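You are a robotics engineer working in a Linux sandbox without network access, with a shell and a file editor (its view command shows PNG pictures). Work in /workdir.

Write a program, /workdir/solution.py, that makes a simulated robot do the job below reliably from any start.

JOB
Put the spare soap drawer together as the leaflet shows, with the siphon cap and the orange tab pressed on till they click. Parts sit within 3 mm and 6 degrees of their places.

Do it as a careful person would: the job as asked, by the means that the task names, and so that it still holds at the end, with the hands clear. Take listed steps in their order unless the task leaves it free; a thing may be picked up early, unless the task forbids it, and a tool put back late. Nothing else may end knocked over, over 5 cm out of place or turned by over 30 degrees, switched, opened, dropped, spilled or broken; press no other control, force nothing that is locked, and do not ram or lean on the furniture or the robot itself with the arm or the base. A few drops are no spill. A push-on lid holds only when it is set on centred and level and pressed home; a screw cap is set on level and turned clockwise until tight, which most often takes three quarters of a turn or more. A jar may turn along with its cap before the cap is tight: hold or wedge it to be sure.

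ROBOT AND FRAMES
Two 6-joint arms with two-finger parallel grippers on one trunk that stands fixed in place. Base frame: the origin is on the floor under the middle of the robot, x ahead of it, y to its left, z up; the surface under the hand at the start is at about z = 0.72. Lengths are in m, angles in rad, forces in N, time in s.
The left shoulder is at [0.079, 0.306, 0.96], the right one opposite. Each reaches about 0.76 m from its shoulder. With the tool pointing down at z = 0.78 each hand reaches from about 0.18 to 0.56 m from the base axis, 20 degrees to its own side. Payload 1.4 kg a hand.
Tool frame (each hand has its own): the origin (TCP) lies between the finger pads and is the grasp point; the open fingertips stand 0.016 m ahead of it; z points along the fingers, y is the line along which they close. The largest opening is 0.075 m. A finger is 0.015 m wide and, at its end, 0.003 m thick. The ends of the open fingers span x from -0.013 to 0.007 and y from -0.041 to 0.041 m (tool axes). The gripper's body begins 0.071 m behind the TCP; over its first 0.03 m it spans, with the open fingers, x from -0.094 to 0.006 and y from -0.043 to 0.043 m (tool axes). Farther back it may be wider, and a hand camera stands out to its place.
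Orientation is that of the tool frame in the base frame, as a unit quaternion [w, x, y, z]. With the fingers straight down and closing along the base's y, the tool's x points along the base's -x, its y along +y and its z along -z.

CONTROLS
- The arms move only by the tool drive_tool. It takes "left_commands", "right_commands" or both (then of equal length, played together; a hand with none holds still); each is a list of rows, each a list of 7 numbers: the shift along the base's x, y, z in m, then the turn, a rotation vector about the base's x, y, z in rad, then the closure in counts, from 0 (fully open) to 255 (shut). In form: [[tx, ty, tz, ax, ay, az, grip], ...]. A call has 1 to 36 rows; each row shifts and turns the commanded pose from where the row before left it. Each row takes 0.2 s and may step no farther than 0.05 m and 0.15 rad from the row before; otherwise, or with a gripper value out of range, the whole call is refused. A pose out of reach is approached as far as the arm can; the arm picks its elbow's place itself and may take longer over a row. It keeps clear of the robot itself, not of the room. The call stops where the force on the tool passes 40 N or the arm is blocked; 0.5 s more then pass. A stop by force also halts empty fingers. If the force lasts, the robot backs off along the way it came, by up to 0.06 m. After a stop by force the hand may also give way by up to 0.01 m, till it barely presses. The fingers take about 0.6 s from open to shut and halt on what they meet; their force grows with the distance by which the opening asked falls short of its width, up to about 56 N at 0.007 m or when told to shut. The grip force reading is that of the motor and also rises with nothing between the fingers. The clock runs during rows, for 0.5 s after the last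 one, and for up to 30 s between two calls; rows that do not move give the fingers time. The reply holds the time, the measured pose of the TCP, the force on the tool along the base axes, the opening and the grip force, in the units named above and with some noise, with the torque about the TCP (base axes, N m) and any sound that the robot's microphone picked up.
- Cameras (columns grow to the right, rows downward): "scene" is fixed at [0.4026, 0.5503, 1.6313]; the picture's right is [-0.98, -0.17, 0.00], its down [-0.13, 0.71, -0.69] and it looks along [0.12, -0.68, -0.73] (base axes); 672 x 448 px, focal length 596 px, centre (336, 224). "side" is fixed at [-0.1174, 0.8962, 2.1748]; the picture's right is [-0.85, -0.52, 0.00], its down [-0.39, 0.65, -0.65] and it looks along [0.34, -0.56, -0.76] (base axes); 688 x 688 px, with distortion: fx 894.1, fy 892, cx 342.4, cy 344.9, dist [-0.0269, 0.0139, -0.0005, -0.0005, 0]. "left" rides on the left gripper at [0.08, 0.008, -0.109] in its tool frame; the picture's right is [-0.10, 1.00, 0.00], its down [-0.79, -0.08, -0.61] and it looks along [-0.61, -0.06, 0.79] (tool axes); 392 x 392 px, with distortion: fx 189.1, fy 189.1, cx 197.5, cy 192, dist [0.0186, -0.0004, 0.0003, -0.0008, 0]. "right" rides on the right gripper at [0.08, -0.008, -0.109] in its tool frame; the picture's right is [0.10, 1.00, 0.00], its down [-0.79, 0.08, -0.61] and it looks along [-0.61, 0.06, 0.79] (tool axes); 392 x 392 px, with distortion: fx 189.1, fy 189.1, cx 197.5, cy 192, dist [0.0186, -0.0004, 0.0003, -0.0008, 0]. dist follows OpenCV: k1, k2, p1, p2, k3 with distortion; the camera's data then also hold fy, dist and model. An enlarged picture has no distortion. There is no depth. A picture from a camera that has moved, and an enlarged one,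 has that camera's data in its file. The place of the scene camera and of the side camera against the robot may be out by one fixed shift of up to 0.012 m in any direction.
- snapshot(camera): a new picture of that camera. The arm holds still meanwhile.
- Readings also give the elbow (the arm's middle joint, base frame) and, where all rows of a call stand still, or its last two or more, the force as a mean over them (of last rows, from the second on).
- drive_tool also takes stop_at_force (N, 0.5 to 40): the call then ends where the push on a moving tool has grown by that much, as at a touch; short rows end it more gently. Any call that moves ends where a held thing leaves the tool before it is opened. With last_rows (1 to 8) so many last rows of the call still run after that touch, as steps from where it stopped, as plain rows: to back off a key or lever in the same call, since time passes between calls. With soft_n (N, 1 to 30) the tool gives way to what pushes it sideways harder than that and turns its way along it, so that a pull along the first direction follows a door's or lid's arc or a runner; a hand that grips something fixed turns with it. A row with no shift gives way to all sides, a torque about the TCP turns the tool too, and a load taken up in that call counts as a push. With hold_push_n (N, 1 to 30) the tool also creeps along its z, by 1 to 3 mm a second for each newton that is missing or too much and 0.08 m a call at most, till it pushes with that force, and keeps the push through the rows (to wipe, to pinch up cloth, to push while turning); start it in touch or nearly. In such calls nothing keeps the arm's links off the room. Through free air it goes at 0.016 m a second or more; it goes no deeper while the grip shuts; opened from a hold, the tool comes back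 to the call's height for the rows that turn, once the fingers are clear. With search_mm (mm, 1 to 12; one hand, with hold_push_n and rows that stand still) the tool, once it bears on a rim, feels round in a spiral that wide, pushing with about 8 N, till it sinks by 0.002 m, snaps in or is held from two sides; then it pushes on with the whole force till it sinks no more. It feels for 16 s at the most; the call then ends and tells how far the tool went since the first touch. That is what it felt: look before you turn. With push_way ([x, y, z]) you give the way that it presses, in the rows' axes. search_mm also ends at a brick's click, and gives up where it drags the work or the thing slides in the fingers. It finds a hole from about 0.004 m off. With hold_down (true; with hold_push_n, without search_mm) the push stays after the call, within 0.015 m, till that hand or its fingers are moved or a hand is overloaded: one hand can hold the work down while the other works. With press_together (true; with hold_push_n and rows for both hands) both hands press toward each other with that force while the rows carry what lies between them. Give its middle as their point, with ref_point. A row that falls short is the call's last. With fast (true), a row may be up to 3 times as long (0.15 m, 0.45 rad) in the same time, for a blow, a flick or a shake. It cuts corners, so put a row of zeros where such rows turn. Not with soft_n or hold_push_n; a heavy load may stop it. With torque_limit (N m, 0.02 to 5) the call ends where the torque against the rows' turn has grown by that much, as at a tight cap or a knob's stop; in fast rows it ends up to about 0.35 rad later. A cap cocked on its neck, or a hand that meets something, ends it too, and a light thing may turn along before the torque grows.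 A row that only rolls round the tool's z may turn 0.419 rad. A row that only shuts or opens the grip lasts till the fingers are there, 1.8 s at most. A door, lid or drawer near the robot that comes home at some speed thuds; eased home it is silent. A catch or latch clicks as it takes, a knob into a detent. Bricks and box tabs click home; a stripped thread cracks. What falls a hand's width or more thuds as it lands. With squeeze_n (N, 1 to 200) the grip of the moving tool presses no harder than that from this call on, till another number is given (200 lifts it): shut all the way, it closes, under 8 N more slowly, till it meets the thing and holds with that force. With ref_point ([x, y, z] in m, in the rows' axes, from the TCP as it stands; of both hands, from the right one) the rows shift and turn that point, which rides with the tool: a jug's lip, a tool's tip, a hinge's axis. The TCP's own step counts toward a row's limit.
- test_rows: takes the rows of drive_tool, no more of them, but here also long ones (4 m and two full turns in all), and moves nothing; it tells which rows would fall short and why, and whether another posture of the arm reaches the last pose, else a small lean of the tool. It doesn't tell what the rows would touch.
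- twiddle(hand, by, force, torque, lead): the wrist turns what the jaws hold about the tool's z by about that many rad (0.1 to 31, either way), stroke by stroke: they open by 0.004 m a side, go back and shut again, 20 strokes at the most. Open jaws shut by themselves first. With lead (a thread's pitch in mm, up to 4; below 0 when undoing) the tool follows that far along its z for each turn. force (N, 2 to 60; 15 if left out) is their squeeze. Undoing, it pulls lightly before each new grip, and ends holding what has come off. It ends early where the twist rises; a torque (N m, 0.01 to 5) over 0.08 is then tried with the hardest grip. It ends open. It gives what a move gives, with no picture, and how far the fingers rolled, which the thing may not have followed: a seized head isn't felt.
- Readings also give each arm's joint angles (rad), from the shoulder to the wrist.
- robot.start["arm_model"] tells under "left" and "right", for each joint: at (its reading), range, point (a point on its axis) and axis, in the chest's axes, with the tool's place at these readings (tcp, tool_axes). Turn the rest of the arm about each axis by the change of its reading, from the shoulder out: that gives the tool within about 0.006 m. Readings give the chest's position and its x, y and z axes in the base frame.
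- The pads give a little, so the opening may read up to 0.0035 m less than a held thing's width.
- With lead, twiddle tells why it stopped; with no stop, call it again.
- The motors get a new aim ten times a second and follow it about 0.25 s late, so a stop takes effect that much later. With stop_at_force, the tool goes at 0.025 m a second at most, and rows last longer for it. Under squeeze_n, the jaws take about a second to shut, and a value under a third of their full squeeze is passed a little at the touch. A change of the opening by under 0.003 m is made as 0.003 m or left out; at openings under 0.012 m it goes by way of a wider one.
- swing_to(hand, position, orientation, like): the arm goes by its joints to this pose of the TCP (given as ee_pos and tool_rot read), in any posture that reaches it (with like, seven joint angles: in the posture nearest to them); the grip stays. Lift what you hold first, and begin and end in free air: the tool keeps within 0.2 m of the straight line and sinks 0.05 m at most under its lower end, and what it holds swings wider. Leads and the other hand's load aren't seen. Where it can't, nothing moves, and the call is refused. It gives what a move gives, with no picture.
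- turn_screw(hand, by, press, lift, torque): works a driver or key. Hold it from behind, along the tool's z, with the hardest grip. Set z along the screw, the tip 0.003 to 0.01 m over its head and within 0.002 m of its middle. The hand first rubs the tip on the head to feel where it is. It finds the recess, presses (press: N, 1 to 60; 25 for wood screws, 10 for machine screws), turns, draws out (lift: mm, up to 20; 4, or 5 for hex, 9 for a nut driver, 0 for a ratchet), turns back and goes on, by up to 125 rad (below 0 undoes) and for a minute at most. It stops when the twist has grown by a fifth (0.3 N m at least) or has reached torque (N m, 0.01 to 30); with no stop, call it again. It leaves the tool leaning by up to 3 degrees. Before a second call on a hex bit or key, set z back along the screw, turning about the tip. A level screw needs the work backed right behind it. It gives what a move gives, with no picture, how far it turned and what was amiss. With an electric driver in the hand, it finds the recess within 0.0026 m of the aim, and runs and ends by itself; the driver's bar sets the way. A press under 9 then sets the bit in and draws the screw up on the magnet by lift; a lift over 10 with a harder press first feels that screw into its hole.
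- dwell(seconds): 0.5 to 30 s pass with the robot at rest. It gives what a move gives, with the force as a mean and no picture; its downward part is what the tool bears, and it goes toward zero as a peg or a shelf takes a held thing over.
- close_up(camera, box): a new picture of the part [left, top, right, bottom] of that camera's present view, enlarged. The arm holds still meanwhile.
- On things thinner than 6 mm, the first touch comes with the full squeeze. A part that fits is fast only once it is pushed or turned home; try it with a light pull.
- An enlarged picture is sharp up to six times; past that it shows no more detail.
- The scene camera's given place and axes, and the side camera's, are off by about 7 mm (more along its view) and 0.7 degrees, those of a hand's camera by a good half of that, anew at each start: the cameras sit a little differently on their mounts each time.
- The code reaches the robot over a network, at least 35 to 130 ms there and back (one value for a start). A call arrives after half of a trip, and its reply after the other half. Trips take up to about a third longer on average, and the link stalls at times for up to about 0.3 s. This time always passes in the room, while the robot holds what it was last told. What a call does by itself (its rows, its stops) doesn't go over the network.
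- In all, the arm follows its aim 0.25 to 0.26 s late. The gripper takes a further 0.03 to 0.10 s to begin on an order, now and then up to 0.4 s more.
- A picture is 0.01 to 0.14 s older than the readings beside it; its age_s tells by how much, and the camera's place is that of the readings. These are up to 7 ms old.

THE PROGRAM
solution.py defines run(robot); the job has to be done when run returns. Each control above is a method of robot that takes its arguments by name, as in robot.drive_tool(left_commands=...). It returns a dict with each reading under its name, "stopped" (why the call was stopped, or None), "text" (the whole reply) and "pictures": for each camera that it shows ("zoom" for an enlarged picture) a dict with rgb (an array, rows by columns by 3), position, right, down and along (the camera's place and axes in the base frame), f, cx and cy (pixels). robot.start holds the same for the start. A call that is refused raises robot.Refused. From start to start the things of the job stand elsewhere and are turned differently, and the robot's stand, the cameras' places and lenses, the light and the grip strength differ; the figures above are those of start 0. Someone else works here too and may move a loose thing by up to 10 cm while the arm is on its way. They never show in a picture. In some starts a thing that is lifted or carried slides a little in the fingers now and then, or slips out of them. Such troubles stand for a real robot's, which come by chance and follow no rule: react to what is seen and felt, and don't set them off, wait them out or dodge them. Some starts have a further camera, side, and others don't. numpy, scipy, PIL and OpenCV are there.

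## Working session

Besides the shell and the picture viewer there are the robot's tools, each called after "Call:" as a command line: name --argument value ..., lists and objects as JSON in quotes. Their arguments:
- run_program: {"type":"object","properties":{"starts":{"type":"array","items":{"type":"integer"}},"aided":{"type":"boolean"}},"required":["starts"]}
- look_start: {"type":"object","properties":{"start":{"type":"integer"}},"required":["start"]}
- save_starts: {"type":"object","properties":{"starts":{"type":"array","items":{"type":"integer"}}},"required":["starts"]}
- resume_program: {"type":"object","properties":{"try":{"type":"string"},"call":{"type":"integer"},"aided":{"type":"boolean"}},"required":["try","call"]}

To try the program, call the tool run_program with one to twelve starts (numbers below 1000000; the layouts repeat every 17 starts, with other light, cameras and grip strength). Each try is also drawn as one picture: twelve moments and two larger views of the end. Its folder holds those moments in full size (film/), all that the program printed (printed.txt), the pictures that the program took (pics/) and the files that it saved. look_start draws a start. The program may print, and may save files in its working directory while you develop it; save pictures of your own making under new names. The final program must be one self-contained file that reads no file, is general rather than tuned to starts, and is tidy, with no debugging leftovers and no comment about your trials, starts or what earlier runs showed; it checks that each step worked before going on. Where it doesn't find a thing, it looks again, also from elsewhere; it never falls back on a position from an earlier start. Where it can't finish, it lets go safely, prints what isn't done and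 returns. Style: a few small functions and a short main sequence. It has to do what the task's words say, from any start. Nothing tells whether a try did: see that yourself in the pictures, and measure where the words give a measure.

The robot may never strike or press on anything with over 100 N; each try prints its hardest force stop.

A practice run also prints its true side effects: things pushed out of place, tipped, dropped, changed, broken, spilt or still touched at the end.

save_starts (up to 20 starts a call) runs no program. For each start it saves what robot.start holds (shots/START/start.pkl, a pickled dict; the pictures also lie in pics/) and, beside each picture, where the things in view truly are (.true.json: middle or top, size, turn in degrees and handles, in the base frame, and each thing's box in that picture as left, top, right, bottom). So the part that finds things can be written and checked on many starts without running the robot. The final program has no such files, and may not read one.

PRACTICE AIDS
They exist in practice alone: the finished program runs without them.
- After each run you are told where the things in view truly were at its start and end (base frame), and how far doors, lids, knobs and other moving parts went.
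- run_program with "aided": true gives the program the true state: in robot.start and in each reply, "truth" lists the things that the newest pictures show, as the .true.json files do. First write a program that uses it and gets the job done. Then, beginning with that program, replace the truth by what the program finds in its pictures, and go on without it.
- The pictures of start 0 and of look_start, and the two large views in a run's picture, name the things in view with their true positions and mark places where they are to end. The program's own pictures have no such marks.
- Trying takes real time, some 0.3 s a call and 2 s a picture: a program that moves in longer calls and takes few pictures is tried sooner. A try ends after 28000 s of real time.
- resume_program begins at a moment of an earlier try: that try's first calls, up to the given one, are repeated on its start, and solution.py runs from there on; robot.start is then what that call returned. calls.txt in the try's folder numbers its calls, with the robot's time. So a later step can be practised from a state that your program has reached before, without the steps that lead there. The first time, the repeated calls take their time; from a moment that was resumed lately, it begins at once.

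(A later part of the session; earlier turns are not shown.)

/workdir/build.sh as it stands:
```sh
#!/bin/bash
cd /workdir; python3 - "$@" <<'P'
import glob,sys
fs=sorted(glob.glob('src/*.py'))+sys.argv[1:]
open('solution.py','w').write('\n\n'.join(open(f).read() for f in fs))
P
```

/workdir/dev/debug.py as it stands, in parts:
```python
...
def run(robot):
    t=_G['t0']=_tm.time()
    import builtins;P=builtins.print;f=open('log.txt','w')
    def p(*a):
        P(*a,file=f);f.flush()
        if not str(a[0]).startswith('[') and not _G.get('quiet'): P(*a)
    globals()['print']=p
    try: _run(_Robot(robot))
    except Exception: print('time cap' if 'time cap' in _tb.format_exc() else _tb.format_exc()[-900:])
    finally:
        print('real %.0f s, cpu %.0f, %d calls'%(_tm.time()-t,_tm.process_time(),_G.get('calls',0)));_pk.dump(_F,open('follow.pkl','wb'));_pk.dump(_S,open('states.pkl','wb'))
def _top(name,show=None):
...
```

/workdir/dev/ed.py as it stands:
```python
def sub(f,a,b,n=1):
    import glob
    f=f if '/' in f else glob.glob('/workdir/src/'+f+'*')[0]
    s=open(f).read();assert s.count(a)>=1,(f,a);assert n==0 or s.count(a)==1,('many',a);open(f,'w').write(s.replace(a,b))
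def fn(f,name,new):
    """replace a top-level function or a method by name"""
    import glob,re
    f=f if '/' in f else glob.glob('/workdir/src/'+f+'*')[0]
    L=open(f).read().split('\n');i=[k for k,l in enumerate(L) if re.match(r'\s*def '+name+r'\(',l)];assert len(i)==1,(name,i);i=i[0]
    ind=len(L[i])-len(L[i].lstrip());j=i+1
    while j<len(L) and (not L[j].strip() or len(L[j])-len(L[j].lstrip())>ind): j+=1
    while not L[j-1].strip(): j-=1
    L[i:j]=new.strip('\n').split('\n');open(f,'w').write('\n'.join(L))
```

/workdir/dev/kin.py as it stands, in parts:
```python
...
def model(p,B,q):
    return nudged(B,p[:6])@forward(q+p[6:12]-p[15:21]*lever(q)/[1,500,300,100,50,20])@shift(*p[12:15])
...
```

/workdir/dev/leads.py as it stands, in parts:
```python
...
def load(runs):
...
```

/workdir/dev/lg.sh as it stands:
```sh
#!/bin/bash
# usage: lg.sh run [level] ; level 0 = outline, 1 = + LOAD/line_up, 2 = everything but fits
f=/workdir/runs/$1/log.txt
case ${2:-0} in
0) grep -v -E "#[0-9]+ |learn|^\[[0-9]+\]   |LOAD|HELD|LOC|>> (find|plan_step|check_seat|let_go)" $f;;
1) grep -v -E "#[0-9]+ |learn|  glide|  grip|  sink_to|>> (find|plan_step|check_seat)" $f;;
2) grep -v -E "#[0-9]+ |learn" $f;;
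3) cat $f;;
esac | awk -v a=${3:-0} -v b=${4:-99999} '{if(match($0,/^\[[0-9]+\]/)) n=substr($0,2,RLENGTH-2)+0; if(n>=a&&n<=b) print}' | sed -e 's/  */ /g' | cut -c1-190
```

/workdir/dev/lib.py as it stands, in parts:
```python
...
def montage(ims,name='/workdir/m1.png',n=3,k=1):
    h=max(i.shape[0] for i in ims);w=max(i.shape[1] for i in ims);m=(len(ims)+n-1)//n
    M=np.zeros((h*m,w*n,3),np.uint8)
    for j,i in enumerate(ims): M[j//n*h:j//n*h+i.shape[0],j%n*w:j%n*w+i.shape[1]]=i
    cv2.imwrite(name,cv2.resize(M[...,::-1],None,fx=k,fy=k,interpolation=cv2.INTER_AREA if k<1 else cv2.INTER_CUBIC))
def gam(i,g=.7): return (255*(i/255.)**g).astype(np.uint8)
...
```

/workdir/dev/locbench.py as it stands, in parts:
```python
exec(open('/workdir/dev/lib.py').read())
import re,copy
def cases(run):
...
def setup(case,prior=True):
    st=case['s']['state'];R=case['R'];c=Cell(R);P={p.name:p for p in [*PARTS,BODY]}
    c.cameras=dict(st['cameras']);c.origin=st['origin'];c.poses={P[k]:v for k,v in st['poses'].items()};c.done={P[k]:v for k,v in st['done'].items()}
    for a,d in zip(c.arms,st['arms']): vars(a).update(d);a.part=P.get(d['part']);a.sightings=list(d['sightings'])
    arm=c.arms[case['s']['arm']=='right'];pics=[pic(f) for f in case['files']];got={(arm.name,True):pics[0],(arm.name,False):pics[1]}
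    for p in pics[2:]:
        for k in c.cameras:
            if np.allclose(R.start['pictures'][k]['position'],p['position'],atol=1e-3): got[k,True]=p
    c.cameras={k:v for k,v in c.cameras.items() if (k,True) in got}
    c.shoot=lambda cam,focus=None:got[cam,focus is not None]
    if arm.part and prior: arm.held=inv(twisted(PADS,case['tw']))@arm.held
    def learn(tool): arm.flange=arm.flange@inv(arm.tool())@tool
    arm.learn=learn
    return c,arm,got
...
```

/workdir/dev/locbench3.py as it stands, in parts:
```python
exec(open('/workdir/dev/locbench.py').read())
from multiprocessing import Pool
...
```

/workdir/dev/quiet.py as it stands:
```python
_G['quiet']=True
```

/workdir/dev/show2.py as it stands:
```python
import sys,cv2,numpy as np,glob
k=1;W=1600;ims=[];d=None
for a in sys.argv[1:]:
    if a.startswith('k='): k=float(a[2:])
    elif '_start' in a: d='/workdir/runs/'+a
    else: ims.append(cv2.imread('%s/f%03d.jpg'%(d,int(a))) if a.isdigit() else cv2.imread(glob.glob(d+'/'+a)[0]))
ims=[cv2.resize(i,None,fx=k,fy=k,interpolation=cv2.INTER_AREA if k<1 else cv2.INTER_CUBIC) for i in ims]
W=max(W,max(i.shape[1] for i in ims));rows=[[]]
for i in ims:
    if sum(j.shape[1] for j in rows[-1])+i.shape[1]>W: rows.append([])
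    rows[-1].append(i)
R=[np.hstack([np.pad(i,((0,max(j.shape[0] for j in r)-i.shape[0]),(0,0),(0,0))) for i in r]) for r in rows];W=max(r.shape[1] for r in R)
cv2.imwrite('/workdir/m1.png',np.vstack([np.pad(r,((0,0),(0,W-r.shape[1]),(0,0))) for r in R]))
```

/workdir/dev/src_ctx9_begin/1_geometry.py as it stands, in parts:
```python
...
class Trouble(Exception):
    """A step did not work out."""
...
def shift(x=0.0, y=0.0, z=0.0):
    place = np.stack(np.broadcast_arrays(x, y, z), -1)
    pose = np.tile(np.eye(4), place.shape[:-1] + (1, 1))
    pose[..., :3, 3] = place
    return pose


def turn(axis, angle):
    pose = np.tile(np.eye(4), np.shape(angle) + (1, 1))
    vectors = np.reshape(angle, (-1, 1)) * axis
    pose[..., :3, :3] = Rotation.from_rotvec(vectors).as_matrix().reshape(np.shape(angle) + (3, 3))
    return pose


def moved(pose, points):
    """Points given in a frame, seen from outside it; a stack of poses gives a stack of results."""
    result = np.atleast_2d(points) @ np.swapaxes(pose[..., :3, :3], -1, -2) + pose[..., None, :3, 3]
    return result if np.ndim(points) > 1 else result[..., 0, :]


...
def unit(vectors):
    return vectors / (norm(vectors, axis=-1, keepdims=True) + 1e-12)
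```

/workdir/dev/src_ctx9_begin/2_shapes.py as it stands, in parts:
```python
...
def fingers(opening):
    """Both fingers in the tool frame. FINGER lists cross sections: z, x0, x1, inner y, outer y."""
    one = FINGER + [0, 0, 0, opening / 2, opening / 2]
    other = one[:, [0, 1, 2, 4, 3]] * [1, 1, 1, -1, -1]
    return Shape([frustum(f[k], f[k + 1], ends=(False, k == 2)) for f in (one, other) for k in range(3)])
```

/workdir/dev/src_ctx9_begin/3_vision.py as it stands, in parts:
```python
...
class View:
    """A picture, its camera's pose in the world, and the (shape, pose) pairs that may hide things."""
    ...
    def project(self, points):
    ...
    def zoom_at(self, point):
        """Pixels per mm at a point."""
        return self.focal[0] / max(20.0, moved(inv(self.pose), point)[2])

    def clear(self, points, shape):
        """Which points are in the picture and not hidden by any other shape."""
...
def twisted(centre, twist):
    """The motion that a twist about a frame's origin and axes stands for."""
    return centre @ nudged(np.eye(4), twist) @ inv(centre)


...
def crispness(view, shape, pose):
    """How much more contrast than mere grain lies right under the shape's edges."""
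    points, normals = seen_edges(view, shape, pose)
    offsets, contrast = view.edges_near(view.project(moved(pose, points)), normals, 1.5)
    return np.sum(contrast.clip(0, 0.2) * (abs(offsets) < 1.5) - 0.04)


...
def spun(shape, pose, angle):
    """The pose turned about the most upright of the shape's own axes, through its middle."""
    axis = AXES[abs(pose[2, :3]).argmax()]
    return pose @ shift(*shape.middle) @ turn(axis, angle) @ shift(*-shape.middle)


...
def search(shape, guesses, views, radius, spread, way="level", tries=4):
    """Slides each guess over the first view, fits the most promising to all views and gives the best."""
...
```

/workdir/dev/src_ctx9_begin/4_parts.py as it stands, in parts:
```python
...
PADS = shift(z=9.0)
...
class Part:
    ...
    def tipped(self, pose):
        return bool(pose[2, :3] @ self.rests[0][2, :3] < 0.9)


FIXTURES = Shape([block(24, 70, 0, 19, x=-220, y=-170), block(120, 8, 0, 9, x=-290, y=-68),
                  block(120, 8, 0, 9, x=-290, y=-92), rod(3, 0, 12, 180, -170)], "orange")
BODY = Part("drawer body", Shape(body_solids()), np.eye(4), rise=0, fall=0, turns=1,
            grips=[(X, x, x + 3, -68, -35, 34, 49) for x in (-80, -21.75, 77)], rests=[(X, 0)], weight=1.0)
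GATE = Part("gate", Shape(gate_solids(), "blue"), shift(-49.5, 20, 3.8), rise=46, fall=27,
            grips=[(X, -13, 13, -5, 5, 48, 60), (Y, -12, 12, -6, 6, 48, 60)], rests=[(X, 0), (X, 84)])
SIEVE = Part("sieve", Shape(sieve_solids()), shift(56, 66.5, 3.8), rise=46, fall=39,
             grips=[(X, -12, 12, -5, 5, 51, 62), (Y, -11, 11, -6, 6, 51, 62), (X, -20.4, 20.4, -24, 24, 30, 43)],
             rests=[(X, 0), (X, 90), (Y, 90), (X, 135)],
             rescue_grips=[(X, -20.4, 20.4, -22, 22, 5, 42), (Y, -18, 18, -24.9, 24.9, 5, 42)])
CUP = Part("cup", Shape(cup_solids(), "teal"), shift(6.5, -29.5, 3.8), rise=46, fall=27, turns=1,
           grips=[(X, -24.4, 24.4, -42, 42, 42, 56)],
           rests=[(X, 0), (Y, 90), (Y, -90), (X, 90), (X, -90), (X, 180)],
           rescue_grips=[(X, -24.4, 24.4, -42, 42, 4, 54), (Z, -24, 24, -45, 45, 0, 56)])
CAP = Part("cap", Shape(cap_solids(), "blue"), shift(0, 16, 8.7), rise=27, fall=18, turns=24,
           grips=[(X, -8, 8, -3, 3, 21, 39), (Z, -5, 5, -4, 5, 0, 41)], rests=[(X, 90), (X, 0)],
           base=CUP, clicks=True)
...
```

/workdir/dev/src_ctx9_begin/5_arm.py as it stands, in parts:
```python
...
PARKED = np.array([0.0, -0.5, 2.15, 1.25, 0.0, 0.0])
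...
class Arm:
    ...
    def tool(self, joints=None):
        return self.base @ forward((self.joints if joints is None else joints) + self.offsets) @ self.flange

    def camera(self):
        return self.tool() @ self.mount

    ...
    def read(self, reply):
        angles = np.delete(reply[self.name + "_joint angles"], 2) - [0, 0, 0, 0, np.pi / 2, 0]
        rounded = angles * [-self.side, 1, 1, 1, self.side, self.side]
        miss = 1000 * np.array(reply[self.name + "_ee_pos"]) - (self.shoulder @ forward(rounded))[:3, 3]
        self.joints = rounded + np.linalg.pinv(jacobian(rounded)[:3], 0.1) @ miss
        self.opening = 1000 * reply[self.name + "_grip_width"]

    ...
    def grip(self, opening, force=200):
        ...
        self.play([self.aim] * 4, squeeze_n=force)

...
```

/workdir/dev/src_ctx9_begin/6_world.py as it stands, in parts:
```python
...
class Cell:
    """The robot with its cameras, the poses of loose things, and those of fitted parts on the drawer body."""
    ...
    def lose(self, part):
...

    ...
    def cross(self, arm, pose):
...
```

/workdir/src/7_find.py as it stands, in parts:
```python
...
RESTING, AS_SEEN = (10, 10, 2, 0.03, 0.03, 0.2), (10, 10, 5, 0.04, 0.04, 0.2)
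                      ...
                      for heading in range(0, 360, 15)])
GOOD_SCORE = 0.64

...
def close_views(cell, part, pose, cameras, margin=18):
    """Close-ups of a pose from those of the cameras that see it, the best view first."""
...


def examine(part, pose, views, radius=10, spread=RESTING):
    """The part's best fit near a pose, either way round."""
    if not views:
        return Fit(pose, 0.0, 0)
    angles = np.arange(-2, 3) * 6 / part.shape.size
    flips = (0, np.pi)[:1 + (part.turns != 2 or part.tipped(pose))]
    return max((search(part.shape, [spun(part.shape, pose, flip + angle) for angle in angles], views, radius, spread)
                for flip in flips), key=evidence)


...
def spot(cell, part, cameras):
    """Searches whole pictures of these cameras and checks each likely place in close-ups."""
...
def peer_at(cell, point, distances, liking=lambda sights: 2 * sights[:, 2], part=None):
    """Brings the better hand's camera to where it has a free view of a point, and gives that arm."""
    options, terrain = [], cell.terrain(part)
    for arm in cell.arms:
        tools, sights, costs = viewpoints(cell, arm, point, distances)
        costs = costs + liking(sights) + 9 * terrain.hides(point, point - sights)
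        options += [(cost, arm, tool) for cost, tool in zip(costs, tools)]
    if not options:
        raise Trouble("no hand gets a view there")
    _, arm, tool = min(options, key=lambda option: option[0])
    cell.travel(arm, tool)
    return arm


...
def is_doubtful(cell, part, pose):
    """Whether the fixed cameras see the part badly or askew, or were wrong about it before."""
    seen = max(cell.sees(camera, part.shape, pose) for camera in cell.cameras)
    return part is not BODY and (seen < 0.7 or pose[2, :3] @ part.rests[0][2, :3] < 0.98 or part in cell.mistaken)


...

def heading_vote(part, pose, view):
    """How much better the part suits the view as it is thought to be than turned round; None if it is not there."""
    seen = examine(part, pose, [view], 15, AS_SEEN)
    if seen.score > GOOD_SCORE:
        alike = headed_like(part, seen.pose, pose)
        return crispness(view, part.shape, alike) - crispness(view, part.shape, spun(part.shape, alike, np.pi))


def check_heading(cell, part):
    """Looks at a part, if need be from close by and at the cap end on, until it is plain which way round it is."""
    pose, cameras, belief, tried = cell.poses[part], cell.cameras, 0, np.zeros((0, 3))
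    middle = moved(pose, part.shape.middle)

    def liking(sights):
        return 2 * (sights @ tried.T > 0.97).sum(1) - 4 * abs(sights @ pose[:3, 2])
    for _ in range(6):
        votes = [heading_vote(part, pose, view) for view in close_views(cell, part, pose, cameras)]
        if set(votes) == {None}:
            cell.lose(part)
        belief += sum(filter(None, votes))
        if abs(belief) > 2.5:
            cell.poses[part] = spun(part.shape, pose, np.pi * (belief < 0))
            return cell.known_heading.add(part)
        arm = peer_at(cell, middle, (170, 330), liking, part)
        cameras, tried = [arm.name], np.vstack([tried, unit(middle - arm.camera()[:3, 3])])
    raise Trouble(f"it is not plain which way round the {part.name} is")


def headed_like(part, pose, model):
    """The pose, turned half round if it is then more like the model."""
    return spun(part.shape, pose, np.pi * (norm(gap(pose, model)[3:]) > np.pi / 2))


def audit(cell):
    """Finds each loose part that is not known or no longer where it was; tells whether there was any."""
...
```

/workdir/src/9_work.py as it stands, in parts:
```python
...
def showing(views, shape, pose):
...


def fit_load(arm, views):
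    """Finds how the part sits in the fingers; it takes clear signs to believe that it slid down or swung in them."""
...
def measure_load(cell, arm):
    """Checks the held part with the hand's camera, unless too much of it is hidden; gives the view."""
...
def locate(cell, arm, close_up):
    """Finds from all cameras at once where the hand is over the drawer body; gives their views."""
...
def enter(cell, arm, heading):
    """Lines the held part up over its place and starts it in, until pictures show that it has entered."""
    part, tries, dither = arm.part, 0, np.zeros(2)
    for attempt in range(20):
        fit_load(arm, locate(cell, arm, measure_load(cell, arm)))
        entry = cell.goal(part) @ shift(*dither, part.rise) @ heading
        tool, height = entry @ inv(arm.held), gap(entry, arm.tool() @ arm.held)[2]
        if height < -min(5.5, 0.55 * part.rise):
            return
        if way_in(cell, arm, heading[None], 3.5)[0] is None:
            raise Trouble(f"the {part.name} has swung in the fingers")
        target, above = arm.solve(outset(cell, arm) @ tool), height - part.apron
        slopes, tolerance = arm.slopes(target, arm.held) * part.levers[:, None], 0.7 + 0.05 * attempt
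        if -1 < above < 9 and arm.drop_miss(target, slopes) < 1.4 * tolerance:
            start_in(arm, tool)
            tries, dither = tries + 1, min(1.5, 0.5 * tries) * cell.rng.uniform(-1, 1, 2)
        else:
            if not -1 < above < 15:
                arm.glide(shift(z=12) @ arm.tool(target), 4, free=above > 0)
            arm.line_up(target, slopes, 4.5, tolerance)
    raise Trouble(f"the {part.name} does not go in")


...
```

View /workdir/m1.png

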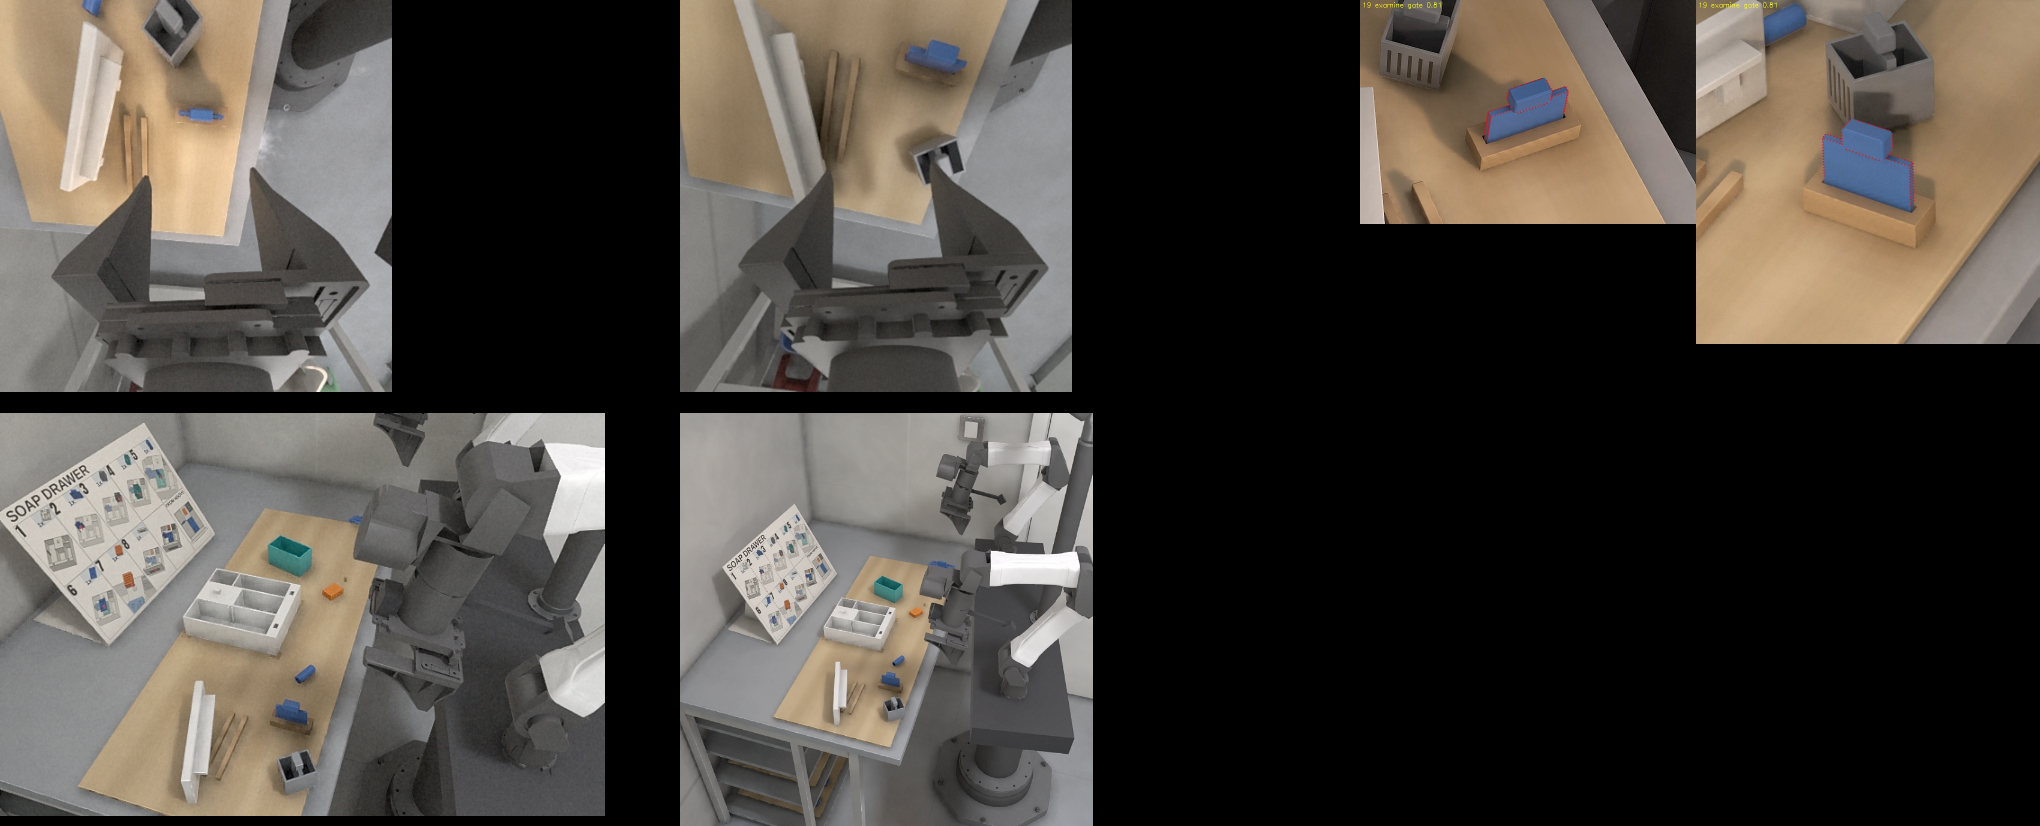

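```bash
cd /workdir && python3 - <<'P'
exec(open('dev/ed.py').read())
sub('3','max(20.0, moved','max(100.0, moved')
sub('4','''        return bool(pose[2, :3] @ self.rests[0][2, :3] < 0.9)
''','''        return bool(pose[2, :3] @ self.rests[0][2, :3] < 0.9)

    def turned_round(self, pose):
        """The pose that looks most like this one: a round part end for end, any other back to front."""
        return pose @ shift(*self.shape.middle) @ turn(Y if self.turns > 2 else Z, np.pi) @ shift(*-self.shape.middle)
''')
fn('7','heading_vote','''
def heading_vote(part, pose, view):
    """How much better the part suits the view in this pose than turned round."""
    return crispness(view, part.shape, pose) - crispness(view, part.shape, part.turned_round(pose))
''')
fn('7','check_heading','''
def check_heading(cell, part):
    """Looks at a part, if need be from close by and at the cap end on, until it is plain which way round it is."""
    pose, cameras, belief, tried = cell.poses[part], cell.cameras, 0, np.zeros((0, 3))
    middle = moved(pose, part.shape.middle)

    def liking(sights):
        return 2 * (sights @ tried.T > 0.97).sum(1) - 4 * abs(sights @ pose[:3, 2])
    cell.park(*cell.arms)
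    for _ in range(6):
        fits = {view: examine(part, pose, [view], 15, AS_SEEN) for view in close_views(cell, part, pose, cameras)}
        votes = [heading_vote(part, headed_like(part, seen.pose, pose), view)
                 for view, seen in fits.items() if seen.score > GOOD_SCORE]
        if fits and not votes:
            cell.lose(part)
        belief += sum(votes)
        if abs(belief) > PLAIN_VOTE:
            cell.poses[part] = pose if belief > 0 else part.turned_round(pose)
            return cell.known_heading.add(part)
        arm = peer_at(cell, middle, (170, 330), liking, part)
        cameras, tried = [arm.name], np.vstack([tried, unit(middle - arm.camera()[:3, 3])])
    raise Trouble(f"it is not plain which way round the {part.name} is")
''')
fn('7','headed_like','''
def headed_like(part, pose, model):
    """The pose, turned round if it is then more like the model."""
    axis = 2 if part.turns > 2 else 1
    return pose if pose[:3, axis] @ model[:3, axis] > 0 else part.turned_round(pose)
''')
sub('7','GOOD_SCORE = 0.64','GOOD_SCORE, PLAIN_VOTE = 0.64, 2.5')
sub('7','seen < 0.7 or','seen < 0.6 or')
sub('7','''    for arm in cell.arms:
        cell.park(arm)
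    pose = spot(''','''    cell.park(*cell.arms)
    pose = spot(''')
fn('6','park','''
    def park(self, *arms):
        for arm in arms:
            if abs(arm.joints - PARKED).max() > 0.15:
                self.cross(arm, arm.tool(PARKED))
''')
sub('dev/locbench.py',"    if arm.part and prior: arm.held=inv(twisted(PADS,case['tw']))@arm.held","    if arm.part and prior: arm.held=case['s']['held0'] if 'held0' in case['s'] else inv(twisted(PADS,case['tw']))@arm.held")
P
grep -n "spun(\|headed_like" src/*.py
cat > /tmp/t.py <<'P'
exec(open('/workdir/dev/locbench.py').read())
for r in sys.argv[1:]:
    out=[]
    for case in cases(r):
        if case['s']['state']['arms'][case['s']['arm']=='right']['part']!='cap' or len(out)>5: continue
        try:
            c,arm,got=setup(case);V=locate(c,arm,measure_load(c,arm));fit_load(arm,V)
            out.append('/'.join('%.1f'%heading_vote(CAP,arm.tool()@arm.held,v) for v in showing(V,CAP.shape,arm.tool()@arm.held)))
        except Exception as e: out.append(repr(e)[:30])
    print(r,*out)
P
(python3 /tmp/t.py 033_start{70,51,67,68,69,71,74,79} > /tmp/a.txt 2>&1 & python3 /tmp/t.py 032_start{52,55,56,63,66,58,64,65,59} > /tmp/b.txt 2>&1; wait); cat /tmp/a.txt /tmp/b.txt
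```

```text
src/3_vision.py:187:def spun(shape, pose, angle):
src/7_find.py:71:    return max((search(part.shape, [spun(part.shape, pose, flip + angle) for angle in angles], views, radius, spread)
src/7_find.py:183:        votes = [heading_vote(part, headed_like(part, seen.pose, pose), view)
src/7_find.py:196:def headed_like(part, pose, model):
src/7_find.py:221:    cell.poses[part] = headed_like(part, seen.pose, pose)
src/9_work.py:112:    seen = search(part.shape, [spun(part.shape, pose, a * DEG) for a in (-4, 0, 4)], [view], radius,
033_start70 1.2/-1.2/2.0 0.1/-1.0/1.7 -1.4/-2.3/-4.0 0.3/-1.5/1.2 -0.1/-1.7/1.0 0.2/-0.4/1.6
033_start51 1.7/2.8/4.3 1.0/2.4/1.6 2.0/1.7
033_start67 2.2/2.9/3.3 0.1/-0.1/-0.1 -0.3/3.6/4.1 0.7/2.1/2.3 1.9/1.3/1.9
033_start68 2.2/3.7/2.8 1.0/3.2/2.8 1.1/3.8/1.8 1.5/1.9/0.5
033_start69 2.1/3.6/0.8 2.0/3.8/0.4 2.1/3.5/0.3 2.0/3.7/1.0 1.2/0.8/-0.5
033_start71 5.4/2.4/1.9 1.4/0.6 0.8/0.6
033_start74 1.0/3.0/4.3 1.1/2.5/3.9 0.9/1.6/2.1
033_start79 0.3/1.0/4.7 -0.0/0.2/4.1 0.1/0.3/2.9
032_start52 1.7/2.6/0.4 1.3/2.9/-0.0 1.1/1.2/-0.5
032_start55 2.5/0.8 0.2/0.6 0.2/-0.1
032_start56 5.7/2.4/1.6 1.9/2.0/2.2 1.1/1.7
032_start63 2.9/4.2/1.5 0.3/1.9/0.0 0.4/2.1/0.5 0.9/2.4/0.5 1.5
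032_start66 2.1/3.2 2.1/1.5 2.1/0.9
032_start58 -0.3 -1.6 -1.4 -3.9 -2.6 0.5
032_start64 1.7/4.1/2.4 2.0/2.5/0.8 0.7/2.8/-0.1 -0.0/3.6/1.3 0.4/2.3/1.0 0.8/1.7/0.8
032_start65 2.2/2.0/1.3 2.2/1.1/1.4 2.2/2.0/0.9 1.7/2.6/1.3 2.1/0.7/-0.0
032_start59 3.1/-0.2 0.2/-0.8 0.2/0.2
```

```bash
cd /workdir && cat > dev/capdata.py <<'P'
exec(open('/workdir/dev/locbench.py').read())
D=[]
for r in sys.argv[2:]:
    n=0
    for case in cases(r):
        if case['s']['state']['arms'][case['s']['arm']=='right']['part']!='cap' or n>(5 if r.endswith('70') else 2): continue
        n+=1
        c,arm,got=setup(case);V=locate(c,arm,measure_load(c,arm));fit_load(arm,V);T=arm.tool()@arm.held
        for v in showing(V,CAP.shape,T):
            a=np.arange(16)*np.pi/8;ring=np.c_[np.cos(a),np.sin(a),0*a]
            D.append(dict(run=r,call=case['call'],picture=v.picture,cam=v.pose,T=T,tool=arm.tool(),op=round(arm.opening),wrong=r=='033_start70'))
pickle.dump(D,open(sys.argv[1],'wb'))
P
(python3 dev/capdata.py /tmp/ca.pkl 033_start{70,51,67,68,69,71,74,79} & python3 dev/capdata.py /tmp/cb.pkl 032_start{52,55,56,63,66,58,64,65,59}; wait)
cat > /tmp/t.py <<'P'
exec(open('/workdir/dev/lib.py').read())
D=pickle.load(open('/tmp/ca.pkl','rb'))+pickle.load(open('/tmp/cb.pkl','rb'))
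a=np.arange(16)*np.pi/8;RING=np.c_[np.cos(a),np.sin(a),0*a];ims=[];last=None
for d in D:
    v=View(d['picture'],d['cam'],[(fingers(d['op']),d['tool'])]);T=d['T']
    eye=moved(inv(T),v.pose[:3,3]);end=41*Z*(eye[2]>20);cos=abs(unit(eye-end)[2])
    if cos<.3: continue
    L=[]
    for r in (2.2,6.2):
        P=moved(T,end+r*RING);P=P[v.clear(P,CAP.shape)];u=v.project(P).astype(int);L.append(np.median(v.image[u[:,1],u[:,0],2]) if len(P)>7 else np.nan)
    if d['run']!=last: print();print(d['run'],end=' ')
    last=d['run'];print('%s%.2f(%.1f)'%('T' if end[2] else 'B',np.log(L[1]/L[0]),cos),end=' ')
    c=v.project(moved(T,end))[0];k=v.zoom_at(moved(T,end));M=np.array([[2.5/k,0,40-c[0]*2.5/k],[0,2.5/k,40-c[1]*2.5/k]])
    im=cv2.warpAffine(gam(d['picture']['rgb']),M,(80,80));cv2.putText(im,'%.2f'%np.log(L[1]/L[0]),(2,10),0,.4,(255,255,0));ims.append(im)
montage(ims,n=16)
P
python3 /tmp/t.py
```

```text
033_start70 T0.39(0.8) T0.30(0.6) T0.31(0.8) T0.18(0.6) T0.65(0.6) T0.55(0.8) T0.42(0.8) T0.34(0.6) T0.45(0.8) T0.34(0.6) T0.40(0.8) T0.41(0.6) 
033_start51 T-0.13(0.5) T-0.26(0.5) T-0.31(0.5) T-0.28(0.5) T-0.28(0.5) T-0.26(0.5) 
033_start67 T-0.18(0.6) T-0.31(0.6) T-0.13(0.6) T-0.31(0.6) T-0.21(0.6) T-0.27(0.6) 
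033_start68 T-0.04(0.8) T0.00(0.7) T-0.02(0.8) T-0.06(0.7) T-0.04(0.8) T0.01(0.7) 
033_start69 T-0.28(0.8) T-0.08(0.7) T-0.27(0.8) T-0.01(0.7) T-0.35(0.8) T-0.03(0.8) 
033_start71 Tnan(0.5) T0.07(0.6) T0.08(0.6) Tnan(0.6) T0.06(0.7) Tnan(0.6) 
033_start74 T0.02(1.0) T-0.06(0.8) T-0.01(0.7) T0.02(1.0) T-0.02(0.8) T-0.00(0.7) T0.02(1.0) T-0.04(0.8) T0.00(0.7) 
033_start79 T-0.03(1.0) T-0.04(0.8) T-0.07(0.8) T-0.01(1.0) T-0.09(0.8) T-0.07(0.8) T-0.03(1.0) T-0.12(0.8) T-0.09(0.8) 
032_start52 T0.20(0.8) Tnan(0.8) T0.12(0.9) Tnan(0.8) T0.16(0.9) Tnan(0.8) 
032_start55 Tnan(0.8) Tnan(0.8) Tnan(0.8) 
032_start56 T-0.28(0.6) Tnan(0.9) T-0.30(0.6) Tnan(0.9) T-0.38(0.7) Tnan(0.9) 
032_start63 T-0.21(0.6) T-0.16(0.5) T-0.16(0.6) T-0.12(0.6) T-0.20(0.6) T-0.18(0.6) 
032_start66 T-0.34(0.9) T-0.34(0.9) T-0.30(0.9) 
032_start64 T-0.28(0.6) T-0.18(0.8) T-0.32(0.6) T-0.23(0.8) T-0.27(0.7) T-0.19(0.8) 
032_start65 T0.10(0.7) Tnan(0.7) T0.08(0.7) Tnan(0.8) T-0.02(0.7) Tnan(0.8) 
032_start59 T-0.26(0.8) T-0.27(0.8) T-0.28(0.8) 
```

View /workdir/m1.png

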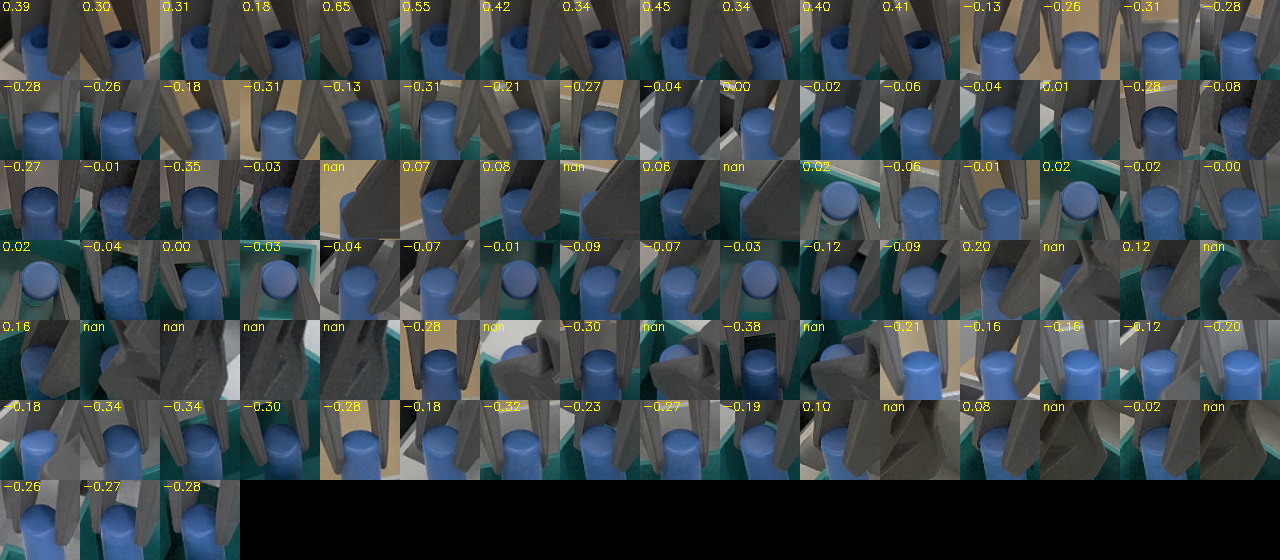

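```bash
cd /workdir && python3 - <<'P'
exec(open('dev/ed.py').read())
sub('7','''    flips = (0, np.pi)[:1 + (part.turns != 2 or part.tipped(pose))]
    return max((search(part.shape, [spun(part.shape, pose, flip + angle) for angle in angles], views, radius, spread)
                for flip in flips), key=evidence)''','''    lies = [pose] + [part.turned_round(pose)] * (part.turns != 2) + [spun(part.shape, pose, np.pi)] * part.tipped(pose)
    return max((search(part.shape, [spun(part.shape, lie, angle) for angle in angles], views, radius, spread)
                for lie in lies), key=evidence)''')
sub('9','for attempt in range(20):','for attempt in range(16):')
sub('dev/debug.py',"print('real %.0f s, cpu %.0f, %d calls'%(_tm.time()-t,_tm.process_time(),_G.get('calls',0)))","print('real %.0f s, cpu %.0f, %d calls, %d MB'%(_tm.time()-t,_tm.process_time(),_G.get('calls',0),__import__('resource').getrusage(0).ru_maxrss/1000))")
P
cat > dev/only.py <<'P'
_fb=find_body
def find_body(cell):
    _fb(cell)
    for p in (GATE,SIEVE,CUP): cell.done[p]=p.place
_G['only']=['cap']
P
./build.sh dev/debug.py dev/quiet.py dev/only.py; dev/lg.sh 033_start51 1 150 175; dev/lg.sh 033_start51 3 278 300 | grep -v has_left;  dev/lg.sh 033_start68 3 223 240 | grep -v has_left
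```

```text
[150] << check_seat gate MISFIT [-0.3 -0.1 0.3 0.6 -0.1 -0. ]
[150] ADV sieve t=699
[152] << plan_step right tilt 39 w 24.0 cost 2.7 None q [0.47 1.17 0.82 0.42 0.15 0.14]
[152] >> take
Trying again: the fingers do not get round the sieve.
[278] #251 check_seat fit cup 0.42 885 [ 0.9 -0.2 0. 0.2 -1.9 -0. ]
[278] #252 check_seat fit cup 0.41 881 [ 0.7 -0.7 -0.8 -0.5 -1.3 -0.2]
[278] #253 check_seat fit cup 0.44 878 [ 0.4 0.3 -0.3 0.6 -1. -0. ]
[278] #254 check_seat fit cup 0.59 881 [ 0.3 -1.1 -4. -1.5 -0.1 0.2]
[278] #255 check_seat fit cup 0.87 878 [ 0.1 0.2 -2.3 -0.2 -0.1 -0. ]
[278] #256 check_seat fit cup 0.87 878 [ 0. 0.3 0.1 -0.2 -0.1 -0. ]
[278] << check_seat cup MISFIT [-0. 0.4 0.1 -0. -0. 0. ]
[278] ADV cap t=1133
[282] #259 examine search grid 0.77 697 [ 0. -0. 0. -0. -0. 6.5]
[282] >> check_heading cap
[283] #262 examine search cap 0.89 62 [ 6.4 4.8 -0.5 0.8 0.4 14.4]
[283] #263 examine search cap 0.64 98 [-1.7 -1.9 0.4 1.4 0.7 15.5]
[283] >> plan_step cap
[283] << plan_step right tilt 3 w 41.0 cost 9.1 [311.75 -48.53 8. ] q [-0.27 1.19 0.88 0.98 -0.01 -0.8 ]
[283] >> take
[288] #266 examine search grid 0.81 813 [ 0. 0. -0. 0. -0. 6.6]
[289] grip calls 1 57.0 ->57.4
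[290] #269 sight search cap 0.94 58 [ 2.9 3.1 -0.4 0.1 0. 3.3]
[291] glide calls 1 by [ 3. 2.8 -52.5] miss [-1. 0.5 0.5 0.4 -0. 0. ]
[292] #270 sight search cap 0.38 53 [14.6 0.4 6.4 0. -0. 3.7]
Trying again: the cap is not where it was.
[292] ADV cap t=1185
[296] #273 examine search grid 0.81 813 [ 0. 0. -0. -0. -0. 6.6]
[296] >> find cap
[297] glide calls 1 by [ 0. 0. 50.] miss [ 0.6 1.4 5.5 0.8 -0.1 0. ]
[223] #166 check_seat fit cup 0.39 884 [ 0.1 -0.2 -2.3 0.6 -1.2 0.1]
[223] #167 check_seat fit cup 0.59 874 [-0.2 -2. -4.5 -2.6 0.4 0.5]
[223] #168 check_seat fit cup 0.58 871 [-0.3 -1.7 -1.8 -2.5 0.3 0.3]
[223] #169 check_seat fit cup 0.87 865 [-0.2 -0.1 0.1 0.3 0.2 -0.1]
[223] << check_seat cup MISFIT [-0.2 -0.2 0.1 -0.1 -0. -0. ]
[223] ADV cap t=906
[225] >> check_heading cap
[226] #175 examine search cap 0.68 68 [-2.3 -1. -0.2 -0.4 0.2 14.7]
[226] #176 examine search cap 0.71 68 [ 6.7 4.2 0. -1.3 -0.4 13.2]
[228] #177 examine search cap 0.87 61 [-1.5 -2.6 -0.8 2.2 2.6 18.1]
[228] #178 examine search cap 0.91 98 [ 7.7 6.7 -4.2 2.7 2.8 18.4]
[228] >> plan_step cap
[228] << plan_step right tilt 9 w 41.0 cost 9.5 [249. -27.96 8. ] q [-0.23 1.14 0.97 0.92 -0.13 -0.91]
[228] >> take
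[232] grip calls 1 57.0 ->57.5
[233] #184 sight search cap 0.92 59 [ 5.2 1.8 -1.1 -0.1 0.4 6. ]
[234] glide calls 1 by [ 3.7 2.3 -53.3] miss [-0.9 -0.9 -1.2 -0.2 0.2 -0.2]
[235] #185 sight search cap 0.34 58 [ 6.6 -1.2 1.1 -0.1 0.2 4.4]
Trying again: the cap is not where it was.
[235] ADV cap t=957
[237] >> find cap
[238] glide calls 1 by [ 0. 0. 55.] miss [-0.2 1.4 4.2 0.4 -0. -0.1]
```

Call:
resume_program --try "033_start70" --call 618 --aided true

```text
start 70: the program ran to its end; ended at 1331 s after 0 calls; force stops 0; side effects: none; picture: runs/034_start70/film.png
truly, at the start (base frame, m): liquid gate middle [0.456, 0.194, 0.759], turned -11.0 degrees; powder sieve middle [0.656, 0.25, 0.76], turned 99.0 degrees; softener cup middle [0.528, -0.262, 0.757], turned -5.0 degrees; softener grid middle [0.38, -0.42, 0.74], turned -88.0 degrees; drawer front panel middle [0.616, 0.077, 0.763], turned -176.0 degrees; siphon cap middle [0.467, -0.193, 0.737], turned 63.0 degrees; release tab middle [0.335, -0.158, 0.736], turned 93.0 degrees
truly, at the end (base frame, m): liquid gate middle [0.609, -0.01, 0.763], turned -101.0 degrees; powder sieve middle [0.634, -0.122, 0.764], turned 79.0 degrees; softener cup middle [0.549, -0.054, 0.761], turned -101.0 degrees; softener grid middle [0.38, -0.42, 0.74], turned -88.0 degrees; drawer front panel middle [0.616, 0.077, 0.763], turned -176.0 degrees; siphon cap middle [0.534, -0.284, 0.749], turned -147.0 degrees; release tab middle [0.335, -0.158, 0.736], turned 93.0 degrees
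```

```bash
cd /workdir && cat runs/034_start70/log.txt | tail; tail -3 runs/033_start70/calls.txt; dev/lg.sh 033_start51 3 152 180 | grep -v has_left | cut -c1-130; python3 dev/show2.py 033_start51 269 270 033_start68 184 185 k=1
```

```text
                              ~~~^^^^^
  File "solution.py", line 942, in __init__
    self.arms = [Arm(robot, name) for name in ("left", "right")]
                 ~~~^^^^^^^^^^^^^
  File "solution.py", line 665, in __init__
    self.aim, self.reported_mount = self.joints, self.mount_as_reported(robot.start["pictures"][name])
                                                                        ~~~~~~~~~~~~~~~~~~~~~~~^^^^^^
KeyError: 'left'

real 0 s, cpu 1, 0 calls, 104 MB
616 1318.2 s close_up
617 1324.2 s drive_tool
618 1331.4 s drive_tool
[152] >> plan_step sieve
[152] << plan_step right tilt 39 w 24.0 cost 2.7 None q [0.47 1.17 0.82 0.42 0.15 0.14]
[152] >> take
[156] grip calls 1 40.0 ->40.3
[157] #155 sight search sieve 0.82 250 [-2.7 0.2 0.8 0.2 -0. 4.2]
[158] glide calls 1 by [-0.8 -0.5 -1.9] miss [-1.7 -0.8 2.2 0.3 0.1 0.2]
[159] #156 sight search sieve 0.81 250 [ 1.1 1. -0.1 0.1 -0. 4. ]
[160] glide calls 1 by [ 2.8 1.7 -25.4] miss [ 2.3 -2.5 -6.9 -0.5 -0.6 0.2]
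[161] glide calls 1 by [-2.3 2.5 -0.1] miss [ 0.7 -1.1 -2.9 -0.2 -0.3 0.2]
[164] sink_to calls 3 by 2.9 short -4.5
[165] #157 sight search sieve 0.73 257 [-0.4 -0. -0.6 -0.1 0.3 4.2]
[166] glide calls 1 by [ 0.6 1.3 10.9] miss [ 0.9 -2.2 -3.1 -0.3 -0.3 0. ]
[167] glide calls 1 by [-0.9 2.2 -3.9] miss [-0.3 2.4 3.1 0.3 0.5 -0. ]
[170] sink_to calls 3 by -3.1 short 2.3
[171] #158 sight search sieve 0.69 261 [ 0.6 -0.6 0. -0.1 -0.1 3.9]
[172] glide calls 1 by [ 1.5 -2.3 4.7] miss [-2.4 3.6 7.3 1.1 1. 0.1]
[173] glide calls 1 by [ 2.4 -3.6 -14.3] miss [ 3.6 -2.3 -1.2 -0.7 -0.6 -0.1]
[173] sink_to calls 0 by 1.2 short -1.2
[174] #159 sight search sieve 0.74 261 [-0.3 0.3 0.2 0. 0.1 4. ]
[175] glide calls 1 by [-3.6 2.6 8.4] miss [ 1.7 -0.9 -0.3 -0.2 -0.2 -0. ]
[176] glide calls 1 by [-1.8 0.9 -6.7] miss [-2. 3. 7.6 0.8 0.6 0. ]
[179] sink_to calls 3 by -7.6 short -6.6
[180] #160 sight search sieve 0.73 257 [0. 0.7 0.6 0. 0.1 4.1]
Trying again: the fingers do not get round the sieve.
[180] ADV sieve t=771
```

View /workdir/m1.png

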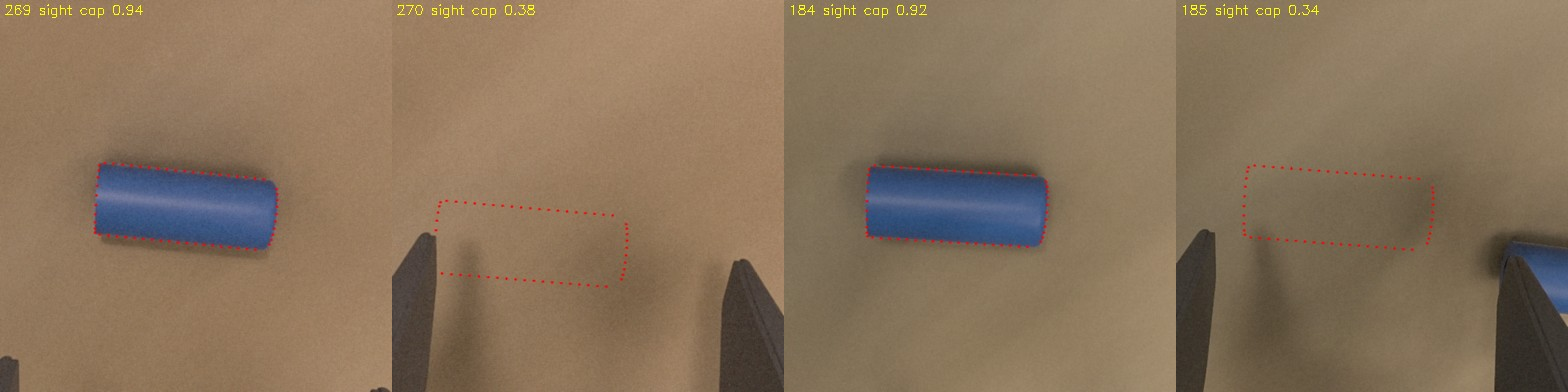

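```bash
cd /workdir && cat >> dev/only.py <<'P'
_ci3=Cell.__init__
def _c3(s,r):
    r.start=dict(r.start,pictures={k:r.snapshot(camera=k)['pictures'][k] for k in('scene','side','left','right')});_ci3(s,r)
    for a in s.arms: a.grip(75)
Cell.__init__=_c3
P
./build.sh dev/debug.py dev/quiet.py dev/only.py
```

```text
(no output)
```

Call:
resume_program --try "033_start70" --call 618 --aided true

```text
start 70: the program ran to its end; ended at 1821 s after 229 calls; force stops 0; side effects: none; picture: runs/035_start70/film.png
truly, at the start (base frame, m): liquid gate middle [0.456, 0.194, 0.759], turned -11.0 degrees; powder sieve middle [0.656, 0.25, 0.76], turned 99.0 degrees; softener cup middle [0.528, -0.262, 0.757], turned -5.0 degrees; softener grid middle [0.38, -0.42, 0.74], turned -88.0 degrees; drawer front panel middle [0.616, 0.077, 0.763], turned -176.0 degrees; siphon cap middle [0.467, -0.193, 0.737], turned 63.0 degrees; release tab middle [0.335, -0.158, 0.736], turned 93.0 degrees
truly, at the end (base frame, m): liquid gate middle [0.609, -0.009, 0.763], turned -101.0 degrees; powder sieve middle [0.634, -0.122, 0.764], turned 79.0 degrees; softener cup middle [0.55, -0.055, 0.761], turned -101.0 degrees; softener grid middle [0.38, -0.42, 0.74], turned -88.0 degrees; drawer front panel middle [0.616, 0.077, 0.763], turned -176.0 degrees; siphon cap middle [0.566, -0.058, 0.762], turned 147.0 degrees; release tab middle [0.335, -0.158, 0.736], turned 93.0 degrees
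```

```bash
cd /workdir && dev/lg.sh 035_start70 1 | cut -c1-150 | grep -v "HELD\|LOC"
```

```text
[40] ADV cap t=166
[47] << find grid [ 398.13 -125.6 10.69] err [ 0.69 0.89 -0.31] 0.3
[79] << find cap [236.06 -0.92 19.46] err [ 1.51 0.35 -0.54] 185.0
[84] << find tab [ 149.84 -220.52 7.6 ] err [1. 0.14 0.6 ] 180.6
[88] << find panel [-136.12 10.23 34.32] err [-0.65 -0.11 0.32] 0.2
[88] >> check_heading cap
[90] << plan_step right tilt 54 w 16.0 cost 10.5 [261.79 -62.81 8. ] q [ 0.28 0.93 1.6 0.36 -0.92 -1.29]
[90] >> take
[103] >> set_down right
[113] >> let_go right
[116] ADV cap t=432
[118] << plan_step right tilt 24 w 16.0 cost 4.2 None q [ 0.36 0.96 1.53 0.78 -0.4 1.29]
[118] >> take
[133] >> seat right
[138] LOAD cap vs entry [ 1.6 0.8 38.4 -0.4 -0.2 -0.5]
[140] line_up calls 1 miss 0.68 h 4.7 q [ 0.21 0.94 1.47 -0. 0.99 0.75]
[144] LOAD cap vs entry [-1.4 1.6 4.4 0.1 0.2 -0.3]
[149] bear calls 2 3 moved [-0.6 1.5 0.7 -0.3 -0. -0.7]
[153] LOAD cap vs entry [-3.1 4. 0.8 0.1 0.1 -0.3]
[159] line_up calls 6 miss 0.43 h 4.9 q [ 0.21 0.94 1.49 -0.05 1. 0.74]
[163] LOAD cap vs entry [-0.5 2.9 -2.1 0.7 -0. -0.1]
[167] line_up calls 3 miss 0.78 h 3.4 q [ 0.21 0.93 1.5 -0.05 1. 0.74]
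[171] LOAD cap vs entry [-1.2 -0.3 5.6 0.6 0.1 -0.1]
[177] line_up calls 6 miss 0.87 h 3.5 q [ 0.21 0.94 1.49 -0.04 1.01 0.74]
[181] LOAD cap vs entry [-0.9 1.7 1.3 0.6 -0.5 -0.1]
[185] line_up calls 4 miss 0.69 h 4.1 q [ 0.2 0.93 1.49 -0.05 1.02 0.73]
[189] LOAD cap vs entry [-1.3 1.5 4.6 0.5 0.3 -0.1]
[196] LOAD cap vs entry [-1. -1. -6. -0.1 0.2 0.2]
[197] >> let_go right
[203] << check_seat cap MISFIT [ 0.6 0.3 1. 0.3 -0. 0. ]
[203] ADV cap t=815
[205] >> press cap
[214] line_up calls 1 miss 0.53 h 3.3 q [ 0.43 1.12 0.84 0.78 -0.01 -0.18]
[219] bear calls 2 6 moved [ 0.2 0.5 2.1 -0.3 -0.2 0.1]
[221] bear calls 2 12 moved [-0.6 1.8 5.3 -0.1 -0.2 -0. ]
[222] TEXT ['heard: snap']
[223] bear calls 2 18 moved [ 3. -3.7 -7.4 -1.7 -1.4 0.2]
[228] << check_seat cap MISFIT [ 0.3 0.5 -0.3 0.1 0.4 0.1]
real 907 s, cpu 137, 229 calls, 592 MB
```

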